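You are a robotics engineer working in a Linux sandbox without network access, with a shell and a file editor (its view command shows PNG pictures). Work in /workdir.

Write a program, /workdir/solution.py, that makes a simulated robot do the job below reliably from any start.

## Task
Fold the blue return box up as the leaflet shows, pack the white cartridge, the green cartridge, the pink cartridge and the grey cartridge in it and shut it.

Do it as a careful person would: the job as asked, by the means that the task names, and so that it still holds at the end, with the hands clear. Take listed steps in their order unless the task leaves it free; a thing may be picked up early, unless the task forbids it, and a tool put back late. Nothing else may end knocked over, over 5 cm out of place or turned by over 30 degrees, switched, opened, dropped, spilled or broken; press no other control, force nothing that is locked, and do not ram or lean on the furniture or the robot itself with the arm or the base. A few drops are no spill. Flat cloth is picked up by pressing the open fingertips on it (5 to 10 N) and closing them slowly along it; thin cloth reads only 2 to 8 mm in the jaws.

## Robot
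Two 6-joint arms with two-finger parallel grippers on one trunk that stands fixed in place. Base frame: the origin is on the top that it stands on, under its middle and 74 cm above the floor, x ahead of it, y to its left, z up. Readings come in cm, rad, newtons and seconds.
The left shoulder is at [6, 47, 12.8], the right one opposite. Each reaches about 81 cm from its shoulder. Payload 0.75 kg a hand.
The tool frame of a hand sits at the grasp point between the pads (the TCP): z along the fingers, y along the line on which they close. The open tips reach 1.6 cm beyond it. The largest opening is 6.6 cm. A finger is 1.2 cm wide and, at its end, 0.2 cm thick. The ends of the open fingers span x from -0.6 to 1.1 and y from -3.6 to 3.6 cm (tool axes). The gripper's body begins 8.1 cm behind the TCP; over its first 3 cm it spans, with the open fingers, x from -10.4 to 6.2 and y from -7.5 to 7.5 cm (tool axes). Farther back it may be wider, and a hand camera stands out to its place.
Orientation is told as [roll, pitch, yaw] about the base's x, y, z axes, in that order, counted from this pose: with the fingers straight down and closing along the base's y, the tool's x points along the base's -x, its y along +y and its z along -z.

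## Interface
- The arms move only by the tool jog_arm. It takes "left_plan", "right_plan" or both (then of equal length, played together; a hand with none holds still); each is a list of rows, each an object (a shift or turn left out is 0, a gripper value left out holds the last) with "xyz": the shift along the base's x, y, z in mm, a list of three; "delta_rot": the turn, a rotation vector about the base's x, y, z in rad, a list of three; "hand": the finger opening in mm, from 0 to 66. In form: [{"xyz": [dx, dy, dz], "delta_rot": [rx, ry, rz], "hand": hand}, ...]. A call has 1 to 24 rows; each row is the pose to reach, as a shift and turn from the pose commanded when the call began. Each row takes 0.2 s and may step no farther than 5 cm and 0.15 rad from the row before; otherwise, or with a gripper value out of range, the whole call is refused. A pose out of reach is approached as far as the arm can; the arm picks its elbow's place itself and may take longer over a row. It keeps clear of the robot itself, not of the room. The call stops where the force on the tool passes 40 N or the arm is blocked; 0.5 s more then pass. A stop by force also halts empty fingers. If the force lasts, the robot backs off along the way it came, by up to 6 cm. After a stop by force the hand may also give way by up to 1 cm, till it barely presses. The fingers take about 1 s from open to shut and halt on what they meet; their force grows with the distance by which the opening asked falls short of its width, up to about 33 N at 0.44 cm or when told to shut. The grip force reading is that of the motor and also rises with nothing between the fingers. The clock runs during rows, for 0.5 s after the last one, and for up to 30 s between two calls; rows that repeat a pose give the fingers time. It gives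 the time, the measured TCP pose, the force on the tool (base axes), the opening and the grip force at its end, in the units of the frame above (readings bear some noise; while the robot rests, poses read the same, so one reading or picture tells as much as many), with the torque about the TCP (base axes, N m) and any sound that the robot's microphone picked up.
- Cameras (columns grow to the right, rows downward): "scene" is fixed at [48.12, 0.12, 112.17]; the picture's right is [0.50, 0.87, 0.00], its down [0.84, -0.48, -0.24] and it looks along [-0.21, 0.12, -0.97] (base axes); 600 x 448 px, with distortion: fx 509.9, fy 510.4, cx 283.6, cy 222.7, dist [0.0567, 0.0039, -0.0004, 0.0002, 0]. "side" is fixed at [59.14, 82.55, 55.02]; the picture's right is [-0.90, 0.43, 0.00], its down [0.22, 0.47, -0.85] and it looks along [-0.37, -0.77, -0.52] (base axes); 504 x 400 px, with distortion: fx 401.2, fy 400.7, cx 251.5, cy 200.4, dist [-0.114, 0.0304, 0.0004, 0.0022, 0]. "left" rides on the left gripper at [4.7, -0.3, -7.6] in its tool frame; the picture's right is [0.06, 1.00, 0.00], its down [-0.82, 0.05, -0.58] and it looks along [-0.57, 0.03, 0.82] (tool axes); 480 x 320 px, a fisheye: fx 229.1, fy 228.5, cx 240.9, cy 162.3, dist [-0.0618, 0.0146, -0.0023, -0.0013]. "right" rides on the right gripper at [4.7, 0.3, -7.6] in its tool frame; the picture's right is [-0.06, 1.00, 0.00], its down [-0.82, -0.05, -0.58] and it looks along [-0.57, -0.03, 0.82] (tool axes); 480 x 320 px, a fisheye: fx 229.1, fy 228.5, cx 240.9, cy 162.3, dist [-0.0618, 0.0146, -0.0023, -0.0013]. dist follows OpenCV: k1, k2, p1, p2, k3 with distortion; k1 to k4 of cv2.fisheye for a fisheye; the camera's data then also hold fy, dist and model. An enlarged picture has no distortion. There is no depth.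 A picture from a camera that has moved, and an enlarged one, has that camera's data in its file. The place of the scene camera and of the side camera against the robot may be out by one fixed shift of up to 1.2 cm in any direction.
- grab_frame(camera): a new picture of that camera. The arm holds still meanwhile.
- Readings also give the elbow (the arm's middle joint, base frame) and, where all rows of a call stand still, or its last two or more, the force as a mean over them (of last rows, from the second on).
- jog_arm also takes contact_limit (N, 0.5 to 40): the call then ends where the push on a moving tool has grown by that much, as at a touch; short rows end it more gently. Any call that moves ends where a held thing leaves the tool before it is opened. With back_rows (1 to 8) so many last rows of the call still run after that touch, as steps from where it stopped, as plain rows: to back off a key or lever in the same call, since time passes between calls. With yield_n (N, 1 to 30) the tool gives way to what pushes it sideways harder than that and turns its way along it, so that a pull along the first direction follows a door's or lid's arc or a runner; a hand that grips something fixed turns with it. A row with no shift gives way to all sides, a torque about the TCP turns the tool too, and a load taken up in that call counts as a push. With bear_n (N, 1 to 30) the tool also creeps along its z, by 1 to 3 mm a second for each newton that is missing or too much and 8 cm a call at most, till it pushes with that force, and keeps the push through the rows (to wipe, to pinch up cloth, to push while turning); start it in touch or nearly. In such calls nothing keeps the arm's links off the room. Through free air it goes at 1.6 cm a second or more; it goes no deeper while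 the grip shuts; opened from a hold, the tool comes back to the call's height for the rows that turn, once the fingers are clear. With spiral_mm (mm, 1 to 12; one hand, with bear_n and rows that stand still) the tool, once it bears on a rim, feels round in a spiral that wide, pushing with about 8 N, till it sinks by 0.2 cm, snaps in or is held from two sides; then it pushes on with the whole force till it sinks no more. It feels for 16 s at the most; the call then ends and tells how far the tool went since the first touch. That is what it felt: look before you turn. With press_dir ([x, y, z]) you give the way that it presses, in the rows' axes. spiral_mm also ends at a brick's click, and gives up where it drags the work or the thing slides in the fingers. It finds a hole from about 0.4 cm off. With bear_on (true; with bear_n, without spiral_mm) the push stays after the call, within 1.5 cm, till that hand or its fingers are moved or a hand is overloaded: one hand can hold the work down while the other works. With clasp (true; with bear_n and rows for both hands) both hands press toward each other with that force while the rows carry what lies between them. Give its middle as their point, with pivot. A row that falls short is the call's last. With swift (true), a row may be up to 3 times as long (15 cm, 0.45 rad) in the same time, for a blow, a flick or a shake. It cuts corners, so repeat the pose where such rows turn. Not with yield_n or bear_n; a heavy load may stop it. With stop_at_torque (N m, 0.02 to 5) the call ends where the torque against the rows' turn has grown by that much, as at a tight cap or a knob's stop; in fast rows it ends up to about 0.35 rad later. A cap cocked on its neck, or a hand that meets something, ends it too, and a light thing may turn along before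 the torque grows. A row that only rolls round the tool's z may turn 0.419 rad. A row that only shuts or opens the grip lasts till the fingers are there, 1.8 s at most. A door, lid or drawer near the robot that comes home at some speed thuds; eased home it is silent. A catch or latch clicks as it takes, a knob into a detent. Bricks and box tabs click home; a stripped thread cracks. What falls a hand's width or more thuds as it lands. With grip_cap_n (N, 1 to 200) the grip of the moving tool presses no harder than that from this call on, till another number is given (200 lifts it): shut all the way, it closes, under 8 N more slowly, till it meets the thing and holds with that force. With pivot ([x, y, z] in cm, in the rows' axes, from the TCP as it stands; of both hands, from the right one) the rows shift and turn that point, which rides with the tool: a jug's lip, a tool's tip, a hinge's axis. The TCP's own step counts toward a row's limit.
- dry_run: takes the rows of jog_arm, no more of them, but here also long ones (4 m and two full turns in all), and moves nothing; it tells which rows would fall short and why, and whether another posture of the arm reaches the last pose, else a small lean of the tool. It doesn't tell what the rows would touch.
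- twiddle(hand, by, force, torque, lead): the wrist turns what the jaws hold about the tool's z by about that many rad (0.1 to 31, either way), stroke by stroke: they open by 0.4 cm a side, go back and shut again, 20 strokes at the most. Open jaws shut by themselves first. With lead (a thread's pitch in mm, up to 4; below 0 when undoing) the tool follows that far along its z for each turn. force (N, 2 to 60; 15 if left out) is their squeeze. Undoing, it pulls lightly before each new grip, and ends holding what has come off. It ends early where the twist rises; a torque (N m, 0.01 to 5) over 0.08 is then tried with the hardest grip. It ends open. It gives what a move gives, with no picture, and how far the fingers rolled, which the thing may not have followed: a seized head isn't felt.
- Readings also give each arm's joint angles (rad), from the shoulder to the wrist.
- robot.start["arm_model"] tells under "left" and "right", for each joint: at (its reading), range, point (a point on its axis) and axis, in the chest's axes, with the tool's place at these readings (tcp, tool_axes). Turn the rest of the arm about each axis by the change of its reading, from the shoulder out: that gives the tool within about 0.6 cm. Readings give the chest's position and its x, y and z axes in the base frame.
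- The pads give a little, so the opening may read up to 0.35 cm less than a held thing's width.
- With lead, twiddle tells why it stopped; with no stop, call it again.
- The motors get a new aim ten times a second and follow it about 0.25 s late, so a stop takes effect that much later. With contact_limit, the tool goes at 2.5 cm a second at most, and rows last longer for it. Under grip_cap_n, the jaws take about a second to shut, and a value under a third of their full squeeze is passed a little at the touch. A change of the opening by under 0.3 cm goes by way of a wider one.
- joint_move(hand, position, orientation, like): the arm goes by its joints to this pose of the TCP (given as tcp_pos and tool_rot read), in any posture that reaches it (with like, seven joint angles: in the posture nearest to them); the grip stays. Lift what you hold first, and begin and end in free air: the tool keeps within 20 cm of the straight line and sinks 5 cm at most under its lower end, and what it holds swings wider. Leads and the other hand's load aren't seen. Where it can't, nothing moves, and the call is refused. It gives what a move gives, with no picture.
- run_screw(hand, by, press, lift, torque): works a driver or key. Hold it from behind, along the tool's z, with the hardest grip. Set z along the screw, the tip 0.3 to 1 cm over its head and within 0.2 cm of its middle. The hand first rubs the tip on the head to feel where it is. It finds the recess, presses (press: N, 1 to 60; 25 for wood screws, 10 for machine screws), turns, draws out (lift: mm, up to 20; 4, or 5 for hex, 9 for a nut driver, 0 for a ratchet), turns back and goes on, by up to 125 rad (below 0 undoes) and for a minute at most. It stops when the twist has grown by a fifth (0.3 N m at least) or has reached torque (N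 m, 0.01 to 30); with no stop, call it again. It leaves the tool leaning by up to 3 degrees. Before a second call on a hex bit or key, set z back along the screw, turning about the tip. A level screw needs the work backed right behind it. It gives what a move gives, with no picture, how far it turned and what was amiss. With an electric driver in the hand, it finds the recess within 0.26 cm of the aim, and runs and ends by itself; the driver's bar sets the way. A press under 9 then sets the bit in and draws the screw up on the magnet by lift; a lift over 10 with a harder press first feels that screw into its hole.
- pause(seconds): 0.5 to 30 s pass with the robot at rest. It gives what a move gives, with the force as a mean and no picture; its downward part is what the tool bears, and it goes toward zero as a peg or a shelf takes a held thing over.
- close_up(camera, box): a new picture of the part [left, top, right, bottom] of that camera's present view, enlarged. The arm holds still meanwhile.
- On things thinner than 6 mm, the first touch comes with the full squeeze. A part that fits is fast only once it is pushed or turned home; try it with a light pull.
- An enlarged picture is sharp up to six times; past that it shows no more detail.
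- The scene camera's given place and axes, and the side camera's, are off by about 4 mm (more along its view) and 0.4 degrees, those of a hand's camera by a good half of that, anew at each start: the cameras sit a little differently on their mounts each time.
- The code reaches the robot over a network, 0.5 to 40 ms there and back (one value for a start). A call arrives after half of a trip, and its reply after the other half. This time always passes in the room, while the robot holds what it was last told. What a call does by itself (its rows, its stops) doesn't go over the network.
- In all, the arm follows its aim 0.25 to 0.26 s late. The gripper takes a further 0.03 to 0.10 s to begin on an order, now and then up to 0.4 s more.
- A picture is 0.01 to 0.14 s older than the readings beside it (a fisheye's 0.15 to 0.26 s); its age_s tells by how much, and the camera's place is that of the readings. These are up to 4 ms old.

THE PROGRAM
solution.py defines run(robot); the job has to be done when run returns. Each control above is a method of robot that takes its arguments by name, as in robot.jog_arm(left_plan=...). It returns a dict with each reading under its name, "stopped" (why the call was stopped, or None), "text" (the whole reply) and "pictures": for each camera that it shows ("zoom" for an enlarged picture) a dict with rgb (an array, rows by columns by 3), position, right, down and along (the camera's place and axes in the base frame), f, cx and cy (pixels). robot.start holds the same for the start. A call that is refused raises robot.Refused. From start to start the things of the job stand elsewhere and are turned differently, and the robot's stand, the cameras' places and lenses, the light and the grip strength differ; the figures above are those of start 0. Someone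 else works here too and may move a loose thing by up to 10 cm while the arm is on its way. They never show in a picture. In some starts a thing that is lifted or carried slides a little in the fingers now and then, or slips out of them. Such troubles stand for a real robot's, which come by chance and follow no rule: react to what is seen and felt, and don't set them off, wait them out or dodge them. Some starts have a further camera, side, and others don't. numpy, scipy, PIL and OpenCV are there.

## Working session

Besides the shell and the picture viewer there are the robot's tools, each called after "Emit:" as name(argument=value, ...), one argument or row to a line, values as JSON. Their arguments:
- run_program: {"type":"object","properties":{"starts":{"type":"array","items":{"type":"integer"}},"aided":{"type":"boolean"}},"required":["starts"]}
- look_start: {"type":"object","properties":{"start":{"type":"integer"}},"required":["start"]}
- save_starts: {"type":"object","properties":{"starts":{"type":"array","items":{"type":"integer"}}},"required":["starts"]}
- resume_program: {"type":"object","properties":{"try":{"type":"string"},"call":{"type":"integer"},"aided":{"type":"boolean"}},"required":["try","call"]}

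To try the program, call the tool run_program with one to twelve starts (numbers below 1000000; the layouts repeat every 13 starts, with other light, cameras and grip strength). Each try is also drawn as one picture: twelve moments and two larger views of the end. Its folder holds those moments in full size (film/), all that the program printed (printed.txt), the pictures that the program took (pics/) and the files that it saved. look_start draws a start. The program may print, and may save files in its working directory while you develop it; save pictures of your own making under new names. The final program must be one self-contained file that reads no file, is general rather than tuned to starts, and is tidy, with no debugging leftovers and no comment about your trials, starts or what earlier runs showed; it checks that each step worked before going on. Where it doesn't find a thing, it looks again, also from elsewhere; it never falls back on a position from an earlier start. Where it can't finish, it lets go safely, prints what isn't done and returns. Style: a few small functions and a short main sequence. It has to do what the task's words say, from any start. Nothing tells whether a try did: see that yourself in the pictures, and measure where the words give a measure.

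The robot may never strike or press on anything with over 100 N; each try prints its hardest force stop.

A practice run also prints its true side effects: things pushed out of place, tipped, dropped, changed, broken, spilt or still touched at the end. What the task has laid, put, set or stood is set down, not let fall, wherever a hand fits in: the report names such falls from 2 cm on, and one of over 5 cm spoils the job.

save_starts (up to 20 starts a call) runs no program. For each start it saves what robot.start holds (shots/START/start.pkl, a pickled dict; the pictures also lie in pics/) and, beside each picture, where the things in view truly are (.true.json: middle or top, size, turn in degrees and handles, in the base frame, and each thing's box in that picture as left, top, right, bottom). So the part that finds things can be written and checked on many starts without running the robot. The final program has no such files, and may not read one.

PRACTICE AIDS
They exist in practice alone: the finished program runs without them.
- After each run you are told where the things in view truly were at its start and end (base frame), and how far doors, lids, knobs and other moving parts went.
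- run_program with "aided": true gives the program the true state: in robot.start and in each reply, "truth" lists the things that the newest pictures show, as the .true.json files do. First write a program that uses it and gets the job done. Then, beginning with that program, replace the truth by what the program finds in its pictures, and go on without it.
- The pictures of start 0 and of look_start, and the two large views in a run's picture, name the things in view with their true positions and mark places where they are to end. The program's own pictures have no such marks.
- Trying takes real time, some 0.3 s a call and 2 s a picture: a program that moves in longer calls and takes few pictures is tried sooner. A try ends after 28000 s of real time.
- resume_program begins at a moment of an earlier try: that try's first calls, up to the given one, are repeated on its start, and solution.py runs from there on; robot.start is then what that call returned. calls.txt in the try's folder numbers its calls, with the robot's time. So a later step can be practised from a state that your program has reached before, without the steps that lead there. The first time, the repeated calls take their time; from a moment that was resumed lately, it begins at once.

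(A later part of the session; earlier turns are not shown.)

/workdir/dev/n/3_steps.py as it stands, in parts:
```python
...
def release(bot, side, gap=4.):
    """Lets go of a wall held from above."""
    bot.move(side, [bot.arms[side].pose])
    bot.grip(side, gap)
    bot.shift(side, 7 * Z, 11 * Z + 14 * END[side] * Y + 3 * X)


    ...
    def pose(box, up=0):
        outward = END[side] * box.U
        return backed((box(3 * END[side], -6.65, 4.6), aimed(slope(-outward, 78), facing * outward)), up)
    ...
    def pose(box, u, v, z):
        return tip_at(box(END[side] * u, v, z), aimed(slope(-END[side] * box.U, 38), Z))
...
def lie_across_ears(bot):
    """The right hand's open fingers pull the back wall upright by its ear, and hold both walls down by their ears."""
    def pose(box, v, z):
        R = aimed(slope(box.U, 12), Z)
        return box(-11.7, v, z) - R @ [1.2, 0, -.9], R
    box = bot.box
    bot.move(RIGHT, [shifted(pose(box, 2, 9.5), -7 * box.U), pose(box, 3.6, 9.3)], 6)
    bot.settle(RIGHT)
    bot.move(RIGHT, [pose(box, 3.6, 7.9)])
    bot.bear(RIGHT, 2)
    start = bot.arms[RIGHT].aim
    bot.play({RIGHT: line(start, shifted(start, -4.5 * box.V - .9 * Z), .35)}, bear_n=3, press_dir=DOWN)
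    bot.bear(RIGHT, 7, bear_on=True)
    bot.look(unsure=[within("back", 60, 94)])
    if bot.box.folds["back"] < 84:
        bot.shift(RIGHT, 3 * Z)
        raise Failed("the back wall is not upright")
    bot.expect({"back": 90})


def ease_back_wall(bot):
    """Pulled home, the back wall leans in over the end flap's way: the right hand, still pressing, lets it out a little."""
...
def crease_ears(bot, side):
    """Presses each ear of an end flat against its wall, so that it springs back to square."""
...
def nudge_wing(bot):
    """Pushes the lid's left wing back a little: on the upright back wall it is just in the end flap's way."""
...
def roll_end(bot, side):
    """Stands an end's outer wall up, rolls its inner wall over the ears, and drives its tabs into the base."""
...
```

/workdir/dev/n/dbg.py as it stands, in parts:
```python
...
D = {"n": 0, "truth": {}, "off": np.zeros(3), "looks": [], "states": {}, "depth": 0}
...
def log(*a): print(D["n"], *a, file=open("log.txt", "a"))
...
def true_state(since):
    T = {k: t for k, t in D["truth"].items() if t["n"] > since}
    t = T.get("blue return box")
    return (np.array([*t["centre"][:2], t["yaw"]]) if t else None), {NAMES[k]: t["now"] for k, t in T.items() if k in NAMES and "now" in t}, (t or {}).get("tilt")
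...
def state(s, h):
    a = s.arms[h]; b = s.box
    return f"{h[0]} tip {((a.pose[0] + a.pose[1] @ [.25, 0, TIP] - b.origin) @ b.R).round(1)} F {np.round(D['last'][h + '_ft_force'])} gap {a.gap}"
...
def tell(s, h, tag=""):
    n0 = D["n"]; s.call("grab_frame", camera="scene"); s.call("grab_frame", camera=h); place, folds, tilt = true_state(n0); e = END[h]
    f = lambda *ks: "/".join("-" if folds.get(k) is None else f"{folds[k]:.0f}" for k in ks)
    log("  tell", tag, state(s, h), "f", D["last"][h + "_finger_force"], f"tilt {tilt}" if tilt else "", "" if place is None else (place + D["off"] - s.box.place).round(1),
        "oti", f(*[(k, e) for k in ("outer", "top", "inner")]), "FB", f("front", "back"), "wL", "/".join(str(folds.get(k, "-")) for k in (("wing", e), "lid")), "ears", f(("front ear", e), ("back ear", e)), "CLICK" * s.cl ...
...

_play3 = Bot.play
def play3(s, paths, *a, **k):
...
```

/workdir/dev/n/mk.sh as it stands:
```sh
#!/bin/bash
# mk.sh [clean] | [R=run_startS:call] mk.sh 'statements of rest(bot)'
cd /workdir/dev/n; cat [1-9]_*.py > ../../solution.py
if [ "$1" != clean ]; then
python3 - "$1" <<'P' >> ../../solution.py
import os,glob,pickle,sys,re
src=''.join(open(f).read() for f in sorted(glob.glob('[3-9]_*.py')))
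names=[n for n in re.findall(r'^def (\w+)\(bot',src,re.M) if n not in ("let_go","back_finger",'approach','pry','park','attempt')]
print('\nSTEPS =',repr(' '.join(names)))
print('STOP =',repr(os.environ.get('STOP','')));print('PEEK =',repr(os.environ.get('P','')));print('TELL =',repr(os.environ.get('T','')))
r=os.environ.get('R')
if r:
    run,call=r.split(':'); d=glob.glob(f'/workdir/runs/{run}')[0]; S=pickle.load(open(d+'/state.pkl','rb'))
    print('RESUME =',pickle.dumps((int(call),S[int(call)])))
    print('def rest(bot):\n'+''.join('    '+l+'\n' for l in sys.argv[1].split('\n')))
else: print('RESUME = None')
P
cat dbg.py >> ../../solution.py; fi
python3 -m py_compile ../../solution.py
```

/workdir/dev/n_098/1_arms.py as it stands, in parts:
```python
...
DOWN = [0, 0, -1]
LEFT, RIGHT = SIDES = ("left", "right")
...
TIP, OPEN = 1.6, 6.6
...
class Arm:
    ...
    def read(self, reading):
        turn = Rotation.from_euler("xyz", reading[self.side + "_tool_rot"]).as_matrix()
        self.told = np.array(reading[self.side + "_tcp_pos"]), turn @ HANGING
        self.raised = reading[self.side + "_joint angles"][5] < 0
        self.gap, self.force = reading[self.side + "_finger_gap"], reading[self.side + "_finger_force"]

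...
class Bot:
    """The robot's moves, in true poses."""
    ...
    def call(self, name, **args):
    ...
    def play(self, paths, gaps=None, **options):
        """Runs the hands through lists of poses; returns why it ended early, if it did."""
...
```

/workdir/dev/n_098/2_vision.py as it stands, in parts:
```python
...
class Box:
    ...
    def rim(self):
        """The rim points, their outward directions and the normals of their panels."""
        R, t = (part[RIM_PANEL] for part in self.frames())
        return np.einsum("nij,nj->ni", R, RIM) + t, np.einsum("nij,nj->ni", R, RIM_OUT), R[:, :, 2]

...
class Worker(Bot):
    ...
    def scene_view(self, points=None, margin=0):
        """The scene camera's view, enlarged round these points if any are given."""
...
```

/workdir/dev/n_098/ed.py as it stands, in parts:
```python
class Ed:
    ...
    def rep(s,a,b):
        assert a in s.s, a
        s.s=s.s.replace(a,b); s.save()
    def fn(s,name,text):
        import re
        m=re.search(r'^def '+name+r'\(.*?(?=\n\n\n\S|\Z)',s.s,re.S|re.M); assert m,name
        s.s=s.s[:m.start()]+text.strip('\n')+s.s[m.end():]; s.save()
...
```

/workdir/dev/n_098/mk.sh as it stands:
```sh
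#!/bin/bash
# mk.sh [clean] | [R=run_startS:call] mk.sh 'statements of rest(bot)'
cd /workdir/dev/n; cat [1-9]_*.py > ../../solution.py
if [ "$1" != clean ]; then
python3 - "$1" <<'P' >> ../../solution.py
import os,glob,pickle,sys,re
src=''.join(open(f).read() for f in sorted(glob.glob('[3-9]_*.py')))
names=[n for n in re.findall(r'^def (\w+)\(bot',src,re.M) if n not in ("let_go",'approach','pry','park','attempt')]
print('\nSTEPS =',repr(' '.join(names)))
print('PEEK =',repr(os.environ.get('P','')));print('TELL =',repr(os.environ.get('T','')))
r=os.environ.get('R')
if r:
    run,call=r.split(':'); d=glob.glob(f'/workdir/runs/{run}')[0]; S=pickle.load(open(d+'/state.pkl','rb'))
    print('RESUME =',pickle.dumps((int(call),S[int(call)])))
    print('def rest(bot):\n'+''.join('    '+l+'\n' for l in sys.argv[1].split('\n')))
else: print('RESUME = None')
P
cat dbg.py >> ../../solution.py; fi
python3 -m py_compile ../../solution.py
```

```bash
cd /workdir/dev/n; cat 2_vision.py; cat t_b.py; cat lg.sh; cat sum.sh
```

```text
# ---------------------------------------------------------------- the box

CARD = .3


def box_panels():
    """name -> (parent, a point on the crease, the direction away from it, outline), all in the flat blank."""
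    def mirrored(half):
        return half + [(-u, v) for u, v in reversed(half)]
    panels = {
        "base": (None, (0, 0), (1, 0), mirrored([(10.8, -6.65), (10.8, 6.65)])),
        "front": ("base", (0, -6.65), (0, -1),
                  mirrored([(.4, -12), (.85, -12.35), (1.1, -13.03), (10.6, -13.03), (10.6, -6.65)])),
        "back": ("base", (0, 6.65), (0, 1), mirrored([(10.6, 6.65), (10.6, 13.03)])),
        "lid": ("back", (0, 13.03), (0, 1), mirrored([(9.85, 13.03), (9.85, 26.05)])),
        "tuck": ("lid", (0, 26), (0, 1), mirrored([(9.45, 26), (9.4, 30), (8.85, 31.25), (7.5, 31.8)]))}
    ear = [(10.47, 7), (16.45, 7), (16.83, 7.35), (16.83, 11.2), (14.37, 12.56), (10.47, 12.84)]
    wing = [(9.73, 13.27), (10.7, 13.4), (11.6, 13.8), (12.95, 15), (14.15, 16.8), (15.2, 18.8), (15.2, 23.5),
            (9.73, 25.4)]
    for end in (1, -1):
        for name, parent, crease, outline in (
                ("outer", "base", 10.8, [(10.8, -6.83), (17.2, -6.83), (17.2, 6.83), (10.8, 6.83)]),
                ("top", ("outer", end), 17.13, [(17.13, -6.4), (17.77, -6.4), (17.77, 6.4), (17.13, 6.4)]),
                ("inner", ("top", end), 17.77, [(17.77, -6.4), (24.05, -6.1), (24.05, 6.1), (17.77, 6.4)]),
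                ("back ear", "back", 10.47, ear),
                ("front ear", "front", 10.47, [(u, -v) for u, v in ear]),
                ("wing", "lid", 9.73, wing)):
            panels[name, end] = parent, (end * crease, 0), (end, 0), [(end * u, v) for u, v in outline]
    return panels


PANELS = box_panels()
STENCILS = np.array([cv2.fillPoly(np.zeros((700, 700), np.uint8), [np.int32(np.round((np.array(outline) + 35) * 10))], 1)
                     for *_, outline in PANELS.values()])


def on_panel(index, points):
    """Whether points of the flat blank lie on the panels with these numbers."""
    cell = np.clip(np.round((points[..., :2] + 35) * 10), 0, 699).astype(int)
    return STENCILS[index, cell[..., 1], cell[..., 0]] > 0


def rim_points():
    """Points round every panel of the flat blank: panel's number, place, outward direction, whether on a cut edge."""
    rows = []
    for index, (*_, outline) in enumerate(PANELS.values()):
        corners = np.array(outline, np.float32)
        way = np.sign(cv2.contourArea(corners, True))
        for a, b in zip(corners, np.roll(corners, -1, 0)):
            count = max(1, int(np.linalg.norm(b - a) / .4))
            out = way * unit([b[1] - a[1], a[0] - b[0], 0])
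            rows += [(index, [*a + (b - a) * (k + .5) / count, CARD / 2], out) for k in range(count)]
    index, points, out = map(np.array, zip(*rows))
    return index, points, out, ~on_panel(np.arange(len(PANELS))[:, None], points + .12 * out).any(0)


RIM_PANEL, RIM, RIM_OUT, RIM_CUT = rim_points()


class Box:
    """Where the box lies (u runs along its length, v toward its lid) and by how many degrees its panels are folded."""

    def __init__(self, x, y, yaw, folds=None):
        self.place, self.folds = np.array([x, y, yaw], float), dict(folds or {})
        self.R, self.origin = rot(Z * np.radians(yaw)), np.array([x, y, 0.])
        self.U, self.V = self.R[:, 0], self.R[:, 1]

    def __call__(self, u, v, z):
        return self.origin + self.R @ [u, v, z]

    def folded(self, folds):
        return Box(*self.place, self.folds | folds)

    def frames(self):
        """For every panel, the turn and shift that take it from the flat blank to where it is."""
        frames = {None: (self.R, self.origin)}
        turns = rot([np.radians(self.folds.get(name, 0)) * np.array([away[1], -away[0], 0])
                     for name, (_, _, away, _) in PANELS.items()])
        for (name, (parent, crease, *_)), turn in zip(PANELS.items(), turns):
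            (R, t), crease = frames[parent], np.array([*crease, CARD / 2])
            frames[name] = R @ turn, t + R @ (crease - turn @ crease)
        return [np.array(part) for part in zip(*map(frames.get, PANELS))]

    def rim(self):
        """The rim points, their outward directions and the normals of their panels."""
        R, t = (part[RIM_PANEL] for part in self.frames())
        return np.einsum("nij,nj->ni", R, RIM) + t, np.einsum("nij,nj->ni", R, RIM_OUT), R[:, :, 2]

    def depth(self, eye, points):
        """How far from the eye the lines of sight through these points meet the card."""
        R, t = self.frames()
        start, rays = np.einsum("kji,kj->ki", R, eye - t)[:, None], unit(points - eye) @ R
        far = (CARD / 2 - start[..., 2]) / (rays[..., 2] + 1e-9)
        met = (far > 0) & on_panel(np.arange(len(PANELS))[:, None], start + far[..., None] * rays)
        return np.where(met, far, np.inf).min(0)


def apart(a, b):
    """How far the ends of the box travel between two places."""
    return np.linalg.norm((a.place - b.place) * [1, 1, .2])


# ---------------------------------------------------------------- seeing

class View:
    """A picture with its camera's place."""

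    def __init__(self, picture, pose=None):
        self.picture = picture
        self.eye, self.axes = pose or (np.array(picture["position"]),
                                       np.column_stack([picture[key] for key in ("right", "down", "along")]))

    def pixels(self, points):
        x, y, z = np.moveaxis((points - self.eye) @ self.axes, -1, 0)
        lens, k = self.picture, self.picture.get("dist")
        if lens.get("model") == "fisheye":
            angle = np.arctan2(np.hypot(x, y), z)
            scale = angle * np.polyval([*k[::-1], 1], np.minimum(angle, 1.5)**2) / (np.hypot(x, y) + 1e-9)
        else:
            scale = 1 / np.maximum(z, .001)
            if k is not None:
                scale = scale * np.polyval([k[4], k[1], k[0], 1], np.minimum((x * x + y * y) * scale**2, 1))
        return np.stack([lens["f"] * x * scale + lens["cx"], lens.get("fy", lens["f"]) * y * scale + lens["cy"]], -1)

    def colours(self, points):
        """The colours at a table of points; black outside the picture."""
        return cv2.remap(np.float32(self.picture["rgb"]), np.float32(self.pixels(points)), None, cv2.INTER_LINEAR)

    def bare(self, points):
        """Whether the bright table shows all round these points."""
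        shown = cv2.remap(self.bright, np.float32(self.pixels(points[None])), None, cv2.INTER_NEAREST)[0]
        return (shown > 0) & (unit(points - self.eye) @ self.axes[:, 2] > .4)

    @cached_property
    def bright(self):
        rgb = np.float32(self.picture["rgb"])
        bright = (blueness(rgb) < .1) & (rgb[..., 0] > .7 * np.percentile(rgb[..., 0], 90))
        return cv2.erode(np.uint8(bright), np.ones((13, 13)))


def blueness(rgb):
    return (rgb[..., 2] - rgb[..., 0]) / (rgb[..., 2] + rgb[..., 0] + 12)


def find_edges(view, box, reach, among=True):
    """Looks for the end of the blue near the rim points where it should show.

    Returns their numbers, their shifts to the face in view, and the planes of sight through the edges found."""
    points, out, normal = box.rim()
    face = normal * np.sign(((view.eye - points) * normal).sum(1))[:, None]
    points = points + CARD / 2 * face
    far, sight = np.linalg.norm(points - view.eye, axis=1), unit(points - view.eye)
    across = unit(np.cross(sight, np.cross(out, normal)))
    cut_shows = RIM_CUT & ((out * sight).sum(1) < -.3)
    across *= np.sign((across * (out - face * cut_shows[:, None])).sum(1))[:, None]
    behind = box.depth(view.eye, points + .5 * across) - far
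    shows = among & (box.depth(view.eye, points) > far - .1) & (np.isinf(behind) | cut_shows & (behind > 1))
    index = np.nonzero(shows & (sight @ view.axes[:, 2] > .4) & (far > 4))[0]
    if not len(index):
        return index, np.zeros((0, 3)), np.zeros((0, 3))
    points, across, along = points[index], across[index], np.cross(out, normal)[index]
    step = np.maximum(.5 * far[index] / view.picture["f"], .04)[:, None]
    at = np.arange(-int(reach / step.min()) - 5, int(reach / step.min()) + 17) * step
    rgb = sum(view.colours((points + k * along)[:, None] + at[..., None] * across[:, None]) for k in (-.15, 0, .15)) / 3
    blue, excess, at = blueness(rgb), rgb[..., 2] - rgb[..., 0], at[:, 4:-4]
    beyond = np.where(np.isinf(behind[index, None]), maximum_filter1d(blue, 11, origin=-5), blue)
    ends = (blue[:, :-8] > .2) & (beyond[:, 8:] < .12) & (rgb[:, 8:, 0] > np.maximum(rgb[:, :-8, 0] + 10, 55))
    drop = (excess[:, 2:-6] - excess[:, 6:-2]) * ends * (np.abs(at) <= reach)
    best = (drop * (1 - .5 * np.abs(at) / reach)).argmax(1)[:, None]
    peak = np.take_along_axis(drop, best, 1)
    weight = np.maximum(drop - peak / 2, 0) * (np.abs(np.arange(drop.shape[1]) - best) < 4)
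    edge = points + ((weight * at).sum(1) / (weight.sum(1) + 1e-9))[:, None] * across
    planes = unit(np.cross(edge - view.eye, along)) @ view.axes / (.07 + step)
    found = peak[:, 0] > 8
    return index[found], CARD / 2 * face[index[found]], planes[found]


def fit(world, start, spread, reaches):
    """Adjusts numbers till the box and views made of them by world() agree; returns them and how many points do."""
    values = start = np.array(start, float)
    for reach in reaches:
        box, views = world(values)
        edges, soft = [find_edges(view, box, reach) for view in views], max(1, 2 * reach)

        def misfit(trial):
            box, views = world(trial)
            rim = box.rim()[0]
            off = np.concatenate([(((rim[index] + face - view.eye) @ view.axes) * planes).sum(1)
                                  for view, (index, face, planes) in zip(views, edges)])
            return np.r_[np.sign(off) * soft * np.sqrt(np.log1p((off / soft)**2)), (trial - start) / spread]
        result = least_squares(misfit, values, x_scale=spread, max_nfev=10)
        values = result.x
    return values, int((np.abs(result.fun[:-len(start)]) < 1.1).sum())


def track(views, box):
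    """The box's place and folds, from a near guess."""
    def world(values):
        return Box(*values[:3], dict(zip(box.folds, values[3:]))), views
    return world(fit(world, [*box.place, *box.folds.values()], [2, 2, 6] + [4] * len(box.folds), (1.6, .8, .4))[0])[0]


def level_grid(middle, half, cell, height):
    """A table of points on a level square."""
    steps = np.arange(-half, half, cell)
    return np.stack(np.broadcast_arrays(middle[0] + steps[:, None], middle[1] + steps, height), -1)


def search(view, box, turns):
    """The box's rough place anywhere on the table, from its silhouette, trying these turns from its last yaw."""
    grid = level_grid((25, 0), 60, .5, CARD)
    rgb = view.colours(grid)
    seen = np.float32(np.where(blueness(rgb) > .22, 1, np.where(rgb[..., 0] > 90, -1, -.1)))
    best = (-np.inf,)
    for turn in turns:
        points = Box(*box.place + [0, 0, turn], box.folds).rim()[0] - view.eye
        cells = (view.eye - points * view.eye[2] / points[:, 2:] - box.origin)[:, 1::-1] / .5 + 70
        shape = np.zeros((141, 141), np.float32)
        for index in range(len(PANELS)):
            cv2.fillPoly(shape, [np.int32(np.round(cells[RIM_PANEL == index]))], 1)
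        score = cv2.matchTemplate(seen, 2 * shape - cv2.dilate(shape, np.ones((9, 9))), cv2.TM_CCORR)
        i, j = np.unravel_index(score.argmax(), score.shape)
        best = max(best, (score[i, j] / shape.sum(), *grid[i + 70, j + 70, :2], box.place[2] + turn))
    return Box(*best[1:], box.folds)


def support(views, box):
    """How many separate bits of the views' edges this box accounts for, less those of its rim that lie on bare table."""
    def bits(view, points):
        return len(np.unique(np.round(unit(points - view.eye) * np.linalg.norm(view.eye - box.origin) / .7), axis=0))
    rim = box.rim()[0]
    return sum(bits(view, rim[find_edges(view, box, .25)[0]]) - bits(view, rim[view.bare(rim)]) / 2 for view in views)


SEEN = 45  # the least support for a box that is really there


def within(name, least, most, step=2):
    return [{name: angle} for angle in range(least, most + 1, step)]


def measure(views, expected, unsure):
    """The box in these views, the last of which shows all of it. Of each list of unsure folds, the best is taken."""
    def refined(box):
        for choices in unsure:
            box = max(map(box.folded, choices), key=partial(support, views))
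        return track(views, box) if unsure else box
    near, rough = track(views, expected), search(views[-1], expected, range(-32, 33, 4))
    if np.abs(rough.place - near.place).max() < 2:
        return refined(near)
    return max(refined(near), refined(track(views, rough)), key=partial(support, views))


CELL, CARTRIDGE_TOP, SLIT_PITCH = .08, 2.5, .46
Cartridge = namedtuple("Cartridge", "top along colour score")


def smoothed(image):
    return cv2.GaussianBlur(image, (0, 0), .2 / CELL)


def grille(degrees):
    """A cartridge's top with its eight dark slits, and the part of that picture that it fills."""
    along, across, _ = np.moveaxis(level_grid((0, 0), 30.5 * CELL, CELL, 0) @ rot(Z * np.radians(degrees)), -1, 0)
    slits = (np.abs(along) < 4 * SLIT_PITCH) * (np.abs(across) < .9) * (.7 - np.cos(2 * np.pi * along / SLIT_PITCH))
    return np.float32(smoothed(slits) - slits), np.float32((along / 2.1)**4 + (across / 1.2)**4 < 1)


def find_cartridges(view, middle, half):
    """The cartridges that lie within a square of the table."""
    grid = level_grid(middle, half + 2.5, CELL, CARTRIDGE_TOP)
    rgb = view.colours(grid)
    grey, turns, scores = 100 * rgb.mean(2) / (smoothed(rgb.mean(2)) + 10) - 90, np.arange(0, 180, 6), []
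    for pattern, mask in map(grille, turns):
        pattern = mask * (pattern - pattern[mask > 0].mean())
        match, total, squares = (cv2.matchTemplate(image, part, cv2.TM_CCORR)
                                 for image, part in ((grey, pattern), (grey, mask), (grey**2, mask)))
        scores.append(match / np.linalg.norm(pattern) / np.sqrt(squares - total**2 / mask.sum() + 4 * mask.sum()))
    scores, found = np.array(scores), []
    best = scores.max(0)
    while best.max() > .55:
        i, j = np.unravel_index(best.argmax(), best.shape)
        weights = np.maximum(scores[:, i, j] - .7 * best[i, j], 0)
        turn = np.angle(weights @ np.exp(2j * np.radians(turns))) / 2
        found.append(Cartridge(grid[i + 30, j + 30], rot(Z * turn)[:, 0],
                               np.percentile(rgb[i + 16:i + 45, j + 16:j + 45], 70, (0, 1)), best[i, j]))
        cv2.circle(best, (int(j), int(i)), int(2.8 / CELL), 0, -1)
    return found


def on_hand(picture, told, twists, errors):
    """The view of a hand's camera, given the pose read, its joints' twists and the arm's errors."""
    view, (p, R) = View(picture), twisted(told, twists @ errors[:6] + np.r_[errors[6:9], 0, 0, 0])
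    eye = p + R @ ((view.eye - told[0]) @ told[1] + errors[9:12])
    return View(picture, (eye, R @ rot(errors[12:]) @ told[1].T @ view.axes))


ERROR_SPREAD = np.r_[[.04] * 6, [1.] * 3, [.3] * 3, [.005] * 3]


def arm_errors(shots, box):
    """An arm's errors, from its camera's shots of the flat blank."""
    return fit(lambda errors: (box, [on_hand(*shot, errors) for shot in shots]), np.zeros(15), ERROR_SPREAD,
               (4, 2.5, 1.2, .6, .3))


class Worker(Bot):
    """The robot with its eyes, and what it knows of the box."""

    def __init__(self, robot):
        super().__init__(robot)
        self.box, self.scene_rise = None, 0.

    def scene_view(self, points=None, margin=0):
        """The scene camera's view, enlarged round these points if any are given."""
        if points is None:
            self.scene = picture = self.call("grab_frame", camera="scene")["pictures"]["scene"]
        else:
            pixels = View(self.scene).pixels(np.vstack([points + margin * way for way in (X, -X, Y, -Y)]))
            size = self.scene["rgb"].shape[1::-1]
            box = np.r_[np.clip(pixels.min(0), 0, np.subtract(size, 40)), np.clip(pixels.max(0), 40, size)]
            picture = self.call("close_up", camera="scene", box=box.astype(int).tolist())["pictures"]["zoom"]
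        view = View(picture)
        return View(picture, (view.eye + self.scene_rise * Z, view.axes))

    def shot(self, side):
        """A hand camera's picture, with the pose read and the joints' twists."""
        arm = self.arms[side]
        self.call("pause", seconds=.5)
        return self.call("grab_frame", camera=side)["pictures"][side], arm.told, joints(side, arm.told, arm.raised)[1]

    def hand_view(self, side):
        return on_hand(*self.shot(side), self.arms[side].errors)

    def expect(self, folds):
        self.box = self.box.folded(folds)

    def look(self, *sides, unsure=()):
        """Measures the box's place anew, and the folds of the unsure panels; returns how far it has moved."""
        near = [self.hand_view(side) for side in sides]
        for margin in 7, 20:
            views = near + [self.scene_view(self.box.rim()[0], margin)]
            box = measure(views, self.box, unsure)
            if support(views, box) > SEEN:
                break
        else:
            raise Failed("the box is not in sight")
        moved = apart(box, self.box)
        self.box = Box(*box.place, self.box.folds | {name: box.folds[name] for choices in unsure for name in choices[0]})
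        return moved
import sys,glob,pickle,re,numpy as np
for run in sys.argv[1:]:
  for d in sorted(glob.glob(f'/workdir/runs/{run}_start*')):
    try: f=open(d+'/looks.pkl','rb')
    except: continue
    out=[]; on=False
    while True:
        try: L=pickle.load(f)
        except Exception: break
        st=L['step']; tf=L['truth'][1]
        if st.startswith('lie_across'): on=True; out.append(f"lie est {L['after'][1].get('back',0):.1f}")
        if st.startswith('hold_end'): break
        if on and 'back' in tf: out.append(f"{st[:4]}:{tf['back']:.1f}"+(f"/F{tf['front']:.0f}" if 'front' in tf else '')+(f"/w{tf[('wing',1)]:.1f}" if abs(tf.get(('wing',1),0))>.5 else '')+(f"/L{tf['lid']:.1f}" if abs(tf.get('lid',0))>.5 else ''))
    log=open(d+'/log.txt').read(); seg=log[log.find("roll_end['left']"):log.find('>> fold_right_end')]
    print(d[-11:], ' '.join(out[:6]), '| moved', re.findall(r'MOVED (\S+)',seg)[:2], 'fails', seg.count('FAILED roll_end'))
#!/bin/bash
# lg.sh RUN [from-call [to-call]] : log, showing only folds that changed
python3 - "$@" <<'P'
import sys,glob,re
a=sys.argv; lo=int(a[2]) if len(a)>2 else 0; hi=int(a[3]) if len(a)>3 else 1e9; last={}
for l in open(sorted(glob.glob(f'/workdir/runs/{a[1]}'))[0]+'/log.txt'):
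    l=l.rstrip(); n=int(l.split()[0])
    if ' look ' in l:
        def f(m):
            k,e,t=m[1],m[2],m[3]; old=last.get(k,(None,None)); last[k]=(e,t or old[1])
            return m[0] if e!=old[0] or t and (old[1] is None or abs(int(t)-int(old[1]))>2) else ''
        l=re.sub(r' ([a-zA-Z]+[+-]?)=(-?\d*)(?:/(-?\d+))?',f,l)
        m=re.search(r'err \[(.*?)\]',l)
        if m and all(abs(float(x))<t for x,t in zip(m[1].split(),(.25,.25,1))):
            l=l.replace(m[0],'')
            if '=' not in l and 'tilt' not in l and last.get('pl') and all(abs(float(x)-y)<t for x,y,t in zip(re.search(r'\[(.*?)\]',l)[1].split(),last['pl'],(.4,.4,1.5))): continue
        last['pl']=[float(x) for x in re.search(r'\[(.*?)\]',l)[1].split()]
    if lo<=n<=hi: print(re.sub(r'\. ',' ',re.sub(r' +',' ',l)).replace('.]',']').replace('[ ','[').replace(' ]',']').replace('; the commanded pose is now the measured one','')[:170])
P
#!/bin/bash
# sum.sh RUN : troubles in every start of a run
for d in $(ls -d /workdir/runs/$1_start* | sort -t t -k4 -n); do r=$(basename $d); echo "== $r $(tail -1 $d/log.txt | cut -c1-60)"; /workdir/dev/n/lg.sh $r | awk '/>>/{s=$3} /FAILED|passed its|REFUSED|SUP|MOVED|out of reach|blocked|thud|tilt [3-9]|tilt [1-9][0-9]/{print s, $0}' | cut -c1-130 | head -${2:-10}; done
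```

```bash
cd /workdir/dev/n; sed -n 312,352p 3_steps.py; ls /workdir/runs | tail -20
```

```text
    states = [*product(range(0, 61, 5), range(0, 131, 10)), *more]
    bot.look(side, unsure=[[flap(END[side], *state) for state in states], within("lid", -30, 10)])
    return bot.box.folds["outer", END[side]]


def pry_end(bot):
    """Bends the edge of the flat flap at the left end up from the table."""
    box = approach(bot, LEFT, lambda box: at_end(box, LEFT, 25, 3, 33, OPEN), OPEN)
    pry(bot, LEFT, box(24.05, 0, 0), -box.U, at_end(box, LEFT, 0, 0, 33, 0)[1])
    bot.look(LEFT, unsure=[within(("inner", 1), 0, 40, 4)])
    check(bot.box.folds["inner", 1] > 8, "the end flap's edge has not come up")


def lift_end(bot, side, dip=40):
    """Lifts an end's flap against the ears and bends its inner wall over, so that it springs back only halfway."""
    box = approach(bot, side, lambda box: at_end(box, side, 27, 4, dip, OPEN), OPEN, via=3 * Z)
    edge = box.rim()[0][RIM_PANEL == list(PANELS).index(("inner", END[side])), 2].max()
    entry = np.clip(edge - 3, .6 if side == LEFT else .8, 3.2)
    bot.move(side, [at_end(box, side, 25.5, entry, dip, OPEN)])
    bot.settle(side)
    if side == RIGHT:
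        tilt_box(bot, 4)
    under = 22.2, 3  # a flat flap's edge would stick on the pad, so it is raised before the finger slides under it
    bot.move(side, [at_end(box, side, *point, dip, OPEN) for point in ((23, entry), under)], step=.6)
    if side == RIGHT:
        tilt_box(bot, -1)
    over = (10, 8.5) if side == LEFT else (7, 9)
    arc = [(10.8 + 8.2 * np.cos(angle), .15 + 8.2 * np.sin(angle), 36) for angle in np.radians([30, 55, 75, 92])]
    for keys in [(*under, dip), (19, 1, dip), *arc, (*over, 36)], [(*over, 36), (12, 9.3, 36), (21, 9, 36), (27, 7, 36)]:
        bot.follow(side, [(*key, OPEN) for key in keys], lambda *key: at_end(box, side, *key))
    check(look_at_flap(bot, side) > 24, "the end flap does not stay up")


def lie_across_ears(bot):
    """The right hand's open fingers pull the back wall upright by its ear, and hold both walls down by their ears."""
    def pose(box, v, z):
        R = aimed(slope(box.U, 12), Z)
        return box(-11.7, v, z) - R @ [1.2, 0, -.9], R
    box = bot.box
    bot.move(RIGHT, [shifted(pose(box, 2, 9.5), -7 * box.U), pose(box, 3.6, 9.3)], 6)
    bot.settle(RIGHT)
098_start67
099_start58
099_start61
099_start64
099_start65
100_start51
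100_start55
100_start58
100_start61
100_start64
100_start65
100_start68
100_start69
100_start70
100_start71
100_start72
100_start73
101_start58
102_start58
103_start58
```

```bash
cd /workdir/dev/n
python3 - <<'E'
from ed import Ed
e=Ed('3_')
e.fn('ease_back_wall','''def ease_walls(bot):
    """Pressed home, the walls lean in over the end flap's way: the right hand's fingers spread and let them out a little."""
    bot.play({RIGHT: [bot.arms[RIGHT].aim] * 8}, {RIGHT: OPEN}, bear_n=7, press_dir=DOWN, bear_on=True)
''')
e.rep("    ease_back_wall(bot)\n    release(bot, LEFT)\n    crease_ears(bot, LEFT)\n","    release(bot, LEFT)\n    crease_ears(bot, LEFT)\n    ease_walls(bot)\n")
E
cat ed.py; grep -n "ease_\|def crease" 3_steps.py
T="roll_end['left'] nudge" R=099_start58:312 ./mk.sh "$(cat <<'E'
tell(bot, LEFT, "before"); log(state(bot, RIGHT))
ease_walls(bot)
tell(bot, LEFT, "after"); log(state(bot, RIGHT))
nudge_wing(bot)
bot.clicked = False
roll_end(bot, LEFT)
log(state(bot, RIGHT))
E
)"
```

```text
class Ed:
    def __init__(s,n): import glob; s.p=glob.glob(f'/workdir/dev/n/{n}*.py')[0]; s.s=open(s.p).read()
    def rep(s,a,b):
        assert a in s.s, a
        s.s=s.s.replace(a,b); s.save()
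    def fn(s,name,text):
        import re
        m=re.search(r'^def '+name+r'\(.*?(?=\n\n\n\S|\Z)',s.s,re.S|re.M); assert m,name
        s.s=s.s[:m.start()]+text.strip('\n')+s.s[m.end():]; s.save()
    def save(s): open(s.p,'w').write(s.s.rstrip('\n')+'\n')
365:def ease_walls(bot):
370:def crease_ears(bot, side):
475:    crease_ears(bot, LEFT)
476:    ease_walls(bot)
487:    crease_ears(bot, RIGHT)
```

Emit:
resume_program(
  try="099_start58",
  call=312,
  aided=true,
)

```text
start 58: the program ran to its end; ended at 530 s after 117 calls; force stops 0; side effects: filter box left front ear is still touched; filter box left back ear is still touched; picture: runs/104_start58/film.png
truly, at the start (base frame, cm): blue return box middle [26.6, -2.1, 0.2], turned 98.0 degrees; white cartridge middle [36.8, 40.4, 1.5], turned 115.0 degrees; blue return box inside top [26.2, -2.2, 0.3], turned 98.0 degrees; green cartridge middle [30.6, 37.9, 1.5], turned 109.0 degrees; pink cartridge middle [24.4, 35.3, 1.5], turned 115.0 degrees; grey cartridge middle [18.2, 32.8, 1.5], turned 109.0 degrees; small filter tray middle [27.5, 36.6, 0.6], turned 112.0 degrees; blue return box left inner wall middle [29.6, -22.8, 0.2], turned to 0.0 degrees (shut 90.0, open 0.0); blue return box left wall top middle [29.1, -19.4, 0.2], turned to 0.0 degrees (shut 90.0, open 0.0); blue return box left outer wall middle [28.6, -16.0, 0.2], turned to 0.0 degrees (shut 90.0, open 0.0); blue return box left front ear middle [38.1, -14.1, 0.2], turned to -0.0 degrees (shut 90.0, open 0.0); blue return box right inner wall middle [23.6, 18.6, 0.2], turned to 0.0 degrees (shut 90.0, open 0.0); blue return box left back ear middle [18.9, -16.8, 0.2], turned to 0.0 degrees (shut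 90.0, open 0.0); blue return box right wall top middle [24.1, 15.2, 0.2], turned to 0.0 degrees (shut 90.0, open 0.0); blue return box right front ear middle [34.3, 12.6, 0.2], turned to -0.0 degrees (shut 90.0, open 0.0); blue return box right outer wall middle [24.6, 11.7, 0.2], turned to 0.0 degrees (shut 90.0, open 0.0)
truly, at the end (base frame, cm): blue return box middle [30.1, -4.0, 0.2], turned 86.0 degrees; white cartridge middle [36.8, 40.4, 1.5], turned 115.0 degrees; blue return box inside top [29.7, -3.9, 0.3], turned 86.0 degrees; green cartridge middle [30.6, 37.9, 1.5], turned 109.0 degrees; pink cartridge middle [24.4, 35.3, 1.5], turned 115.0 degrees; grey cartridge middle [18.2, 32.8, 1.5], turned 109.0 degrees; blue return box left front ear middle [33.2, -15.6, 3.3], turned to 71.9 degrees (shut 90.0, open 0.0); blue return box left back ear middle [25.6, -14.8, 3.1], turned to 76.2 degrees (shut 90.0, open 0.0); blue return box left outer wall middle [29.0, -17.9, 0.2], turned to 0.7 degrees (shut 90.0, open 0.0); blue return box right lid wing middle [24.5, 8.6, 13.1], turned to -1.4 degrees (shut 90.0, open 0.0); blue return box right wall top middle [30.9, 6.5, 6.5], turned to 88.9 degrees (shut 90.0, open 0.0); blue return box left lid wing middle [22.8, -15.5, 13.1], turned to 1.2 degrees (shut 90.0, open 0.0); blue return box left wall top middle [28.7, -21.4, 0.2], turned to -0.1 degrees (shut 90.0, open 0.0); blue return box right outer wall middle [30.9, 6.9, 3.3], turned to 89.6 degrees (shut 90.0, open 0.0); blue return box right inner wall middle [30.9, 6.2, 3.4], turned to 90.4 degrees (shut 90.0, open 0.0); blue return box right front ear middle [34.7, 6.2, 3.3], turned to 89.6 degrees (shut 90.0, open 0.0)
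truly, parts that move: blue return box left inner wall turns from 90 (shut) to 0 (open) degrees: 0 at the start, 0 to 0.1 on the way, 0 at the end; blue return box left wall top turns from 90 (shut) to 0 (open) degrees: 0 at the start, -0.1 to 0 on the way, -0.1 at the end; blue return box left outer wall turns from 90 (shut) to 0 (open) degrees: 0 at the start, 0 to 2.9 on the way, 0.7 at the end; blue return box left front ear turns from 90 (shut) to 0 (open) degrees: -0 at the start, -0 to 79.1 on the way, 71.9 at the end; blue return box right inner wall turns from 90 (shut) to 0 (open) degrees: 0 at the start, 0 to 112 on the way, 90.4 at the end; blue return box left back ear turns from 90 (shut) to 0 (open) degrees: 0 at the start, 0 to 80 on the way, 76.2 at the end; blue return box right wall top turns from 90 (shut) to 0 (open) degrees: 0 at the start, 0 to 94.6 on the way, 88.9 at the end; blue return box right front ear turns from 90 (shut) to 0 (open) degrees: -0 at the start, -0 to 92.7 on the way, 89.6 at the end
calls 429
```

```bash
cd /workdir/dev/n; ./lg.sh 104_start58 | cut -c1-170
```

```text
315 tell before l tip [19.8 -2.1 14.1] F [14 -14 -0] gap 0.01 f 25.9 [0.1 0 -0.8] oti -/1/11 FB 88/- wL 1.1/- ears -/-
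315 r tip [-8.6 -1.2 6.9] F [-3 -2 13] gap 6.04
315 >> ease_walls[] t 426
318 ease [-0.02 -0.16 0.11] roll -0.2 FB 84.5 None
320 tell after l tip [19.9 -2.1 14.1] F [12 -12 -0] gap 0.0 f 25.4 [0.1 0 -0.8] oti -/1/11 FB 84/- wL 1.1/- ears -/-
320 r tip [-8.7 -1.4 7] F [-2 -1 11] gap 6.55
320 >> nudge_wing[] t 429
323 tell l tip [13.4 2.7 15.4] F [-11 15 -3] gap 0.0 f 25.4 [0.1 0 -0.8] oti -/1/11 FB 84/- wL 1.1/- ears -/-
330 tell l tip [13.5 4.1 14.9] F [-12 15 -5] gap 0.0 f 26.3 [0.1 0 -0.8] oti -/1/11 FB 84/- wL -1.4/- ears -/-
333 tell l tip [19.9 -1.9 15.4] F [-15 12 -4] gap 0.0 f 25.3 [0.1 0 -0.8] oti -/1/11 FB 84/- wL -1.4/- ears -/-
333 >> roll_end['left'] t 438
333 >> lift_end['left'] t 438
335 look [28.8 -4.2 87.5] be+=106 B=90/91 L=2 fe+=86 F=90/84 i+=7/11 o+=9 t+=5/1 be-=67/78 fe-=75/71
349 >> look_at_flap['left'] t 460
352 look l [28.9 -4.2 87] L=-0 o+=47
357 tell l tip [24.2 -0.4 6.2] F [2 0 6] gap 5.51 f 0.0 [-0 0.1 -0.1] oti 47/1/11 FB 84/- wL -/- ears -/-
364 look l [28.9 -4.3 87.1] o+=47/47
367 tell l tip [18.3 -0.5 5.9] F [-8 6 2] gap 5.51 f 0.0 [-0.1 0.1 -0.1] oti 52/1/11 FB -/- wL -/- ears 87/88
370 tell l tip [14.7 -0.6 5.9] F [-7 9 4] gap 5.51 f 0.1 [-0.1 0.1 -0.1] oti 74/1/11 FB -/- wL -/- ears 87/89
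373 tell l tip [12.5 -0.6 6.1] F [-7 10 4] gap 5.5 f 0.1 [-0.1 0.1 -0.1] oti 88/4/14 FB -/- wL -2.3/- ears 89/90
376 tell l tip [10.1 -0.9 6.2] F [-6 13 5] gap 5.5 f 0.1 [0 0 -0.1] oti 91/33/25 FB -/- wL -1.5/- ears 93/96
379 tell l tip [9.5 -0.9 5.3] F [-7 10 3] gap 4.6 f 0.8 [0 0 -0.1] oti 90/69/28 FB -/- wL -1.5/- ears 90/90
382 tell l tip [9.8 -0.9 5.4] F [-6 11 4] gap 4.28 f 1.0 [0 0 -0.1] oti 88/78/34 FB -/- wL -1.5/- ears 89/90
385 tell l tip [10 -0.8 4.6] F [-6 10 1] gap 3.99 f 1.6 [0 0 -0.1] oti 88/92/40 FB -/- wL -/- ears 89/90
388 tell l tip [9.9 -0.7 3.6] F [-9 13 1] gap 3.98 f 0.7 [0 0 -0.1] oti 89/93/52 FB -/- wL -/- ears 90/90
391 tell l tip [10 -0.7 3] F [-10 14 1] gap 3.82 f 0.6 [0.1 0 -0.1] oti 89/94/60 FB -/- wL -/- ears 90/90
394 tell l tip [10.4 -0.7 2.7] F [-8 13 4] gap 3.49 f 1.5 [0 0 -0.1] oti 89/95/68 FB -/- wL -/- ears 90/90
395 ! stopped in row 4 (left hand): the held thing left the tool
397 tell l tip [10.8 -0.7 2.6] F [1 1 1] gap 2.52 f 0.7 [0.1 0.3 -0.1] oti 89/77/94 FB -/- wL -/- ears 90/90
400 tell l tip [10.6 -0.8 3.4] F [1 -1 -0] gap 1.05 f 33.3 tilt 2 [0.2 0.1 -0.1] oti 90/68/112 FB -/- wL -/- ears 90/90
400 grip 0.0 l tip [10.6 -0.8 3.4] F [1 -1 -0] gap 1.05
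403 tell l tip [10.6 -0.9 3.5] F [-1 2 -2] gap 1.07 f 14.2 tilt 2 [0.2 0.1 -0.1] oti 90/68/112 FB -/- wL -/- ears 90/90
403 grip 0 l tip [10.6 -0.9 3.5] F [-1 2 -2] gap 1.07
406 tell l tip [10.7 -1.6 1.9] F [2 1 15] gap 1.28 f 12.3 [0.4 0 -1.1] oti 90/72/108 FB -/- wL -/- ears 90/90
406 bear 18 l tip [10.7 -1.6 1.9] F [2 1 15] gap 1.28
407 lag [-0.2 0 1] l tip [10.5 -1.5 2.9] F [-2 7 -1] gap 1.07
410 tell l tip [10.5 -1.5 2.9] F [1 0 1] gap 4.05 f 0.1 tilt 3 [0.4 0 -1.1] oti 90/73/106 FB -/- wL -/- ears 90/90
410 lag [-0.2 0 1] l tip [10.5 -1.5 2.9] F [1 0 1] gap 4.05
410 grip 4.07 l tip [10.5 -1.5 2.9] F [1 0 1] gap 4.05
413 tell l tip [10.9 -0.4 9.5] F [10 -17 1] gap 4.05 f 0.1 tilt 3 [0.4 0 -1.1] oti 90/73/106 FB -/- wL -1.4/- ears 90/90
416 tell l tip [22.6 -0.1 10.5] F [0 -1 5] gap 6.56 f 0.2 tilt 2 [0.4 0 -1.1] oti -/-/- FB 86/91 wL -1.4/-0.8 ears -/-
416 lag [-0.5 0.4 0.8] l tip [22.6 -0.1 10.5] F [0 -1 5] gap 6.56
416 >> look_at_flap['left', '.'] t 504
419 look l [29.1 -4.7 86] err [-0.2 -0.5 0] tilt 2 L=-1/-1 i+=90 o+=85 t+=90 fe-=75/79
419 >> press_end['left', -1, 14] t 505
426 ! heard: click, click
426 bear 14 l tip [9.1 -1.5 6.6] F [-2 7 18] gap 0.03
429 tell l tip [15.5 -0.9 11.8] F [9 -9 -4] gap 0.03 f 25.2 [0.2 0.5 -0] oti 90/89/90 FB -/- wL -1.4/- ears 90/- CLICK
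429 r tip [-8.2 -1.2 7] F [-1 -0 13] gap 6.62
```

```bash
cd /workdir/dev/n
python3 - <<'E'
from ed import Ed
e=Ed('3_')
e.rep("pose(box, 3.6, 9.3)], 6)","pose(box, 3.6, 9.3)], 5.7)")
e.rep("-4.5 * box.V - .9 * Z), .35)","-3.5 * box.V - .8 * Z), .35)")
s=open('dbg.py').read()
i=s.index("_play3 = Bot.play")
s=s[:i]+'''_ease = ease_walls
def ease_walls(bot):
    def fb(tag):
        n0 = D["n"]; bot.scene_view(bot.box.rim()[0], 7); bot.call("grab_frame", camera=RIGHT); place, folds, tilt = true_state(n0); p, R = bot.arms[RIGHT].pose
        log("  ease", tag, state(bot, RIGHT), "roll", np.degrees(R[2, 1]).round(1), "FB", folds.get("front"), folds.get("back"), "ears", folds.get(("front ear", -1)), folds.get(("back ear", -1)))
    fb("before"); _ease(bot); fb("after")
'''
open('dbg.py','w').write(s)
E
STOP=fold_right_end T="roll_end['left']" ./mk.sh
```

```text
(no output)
```

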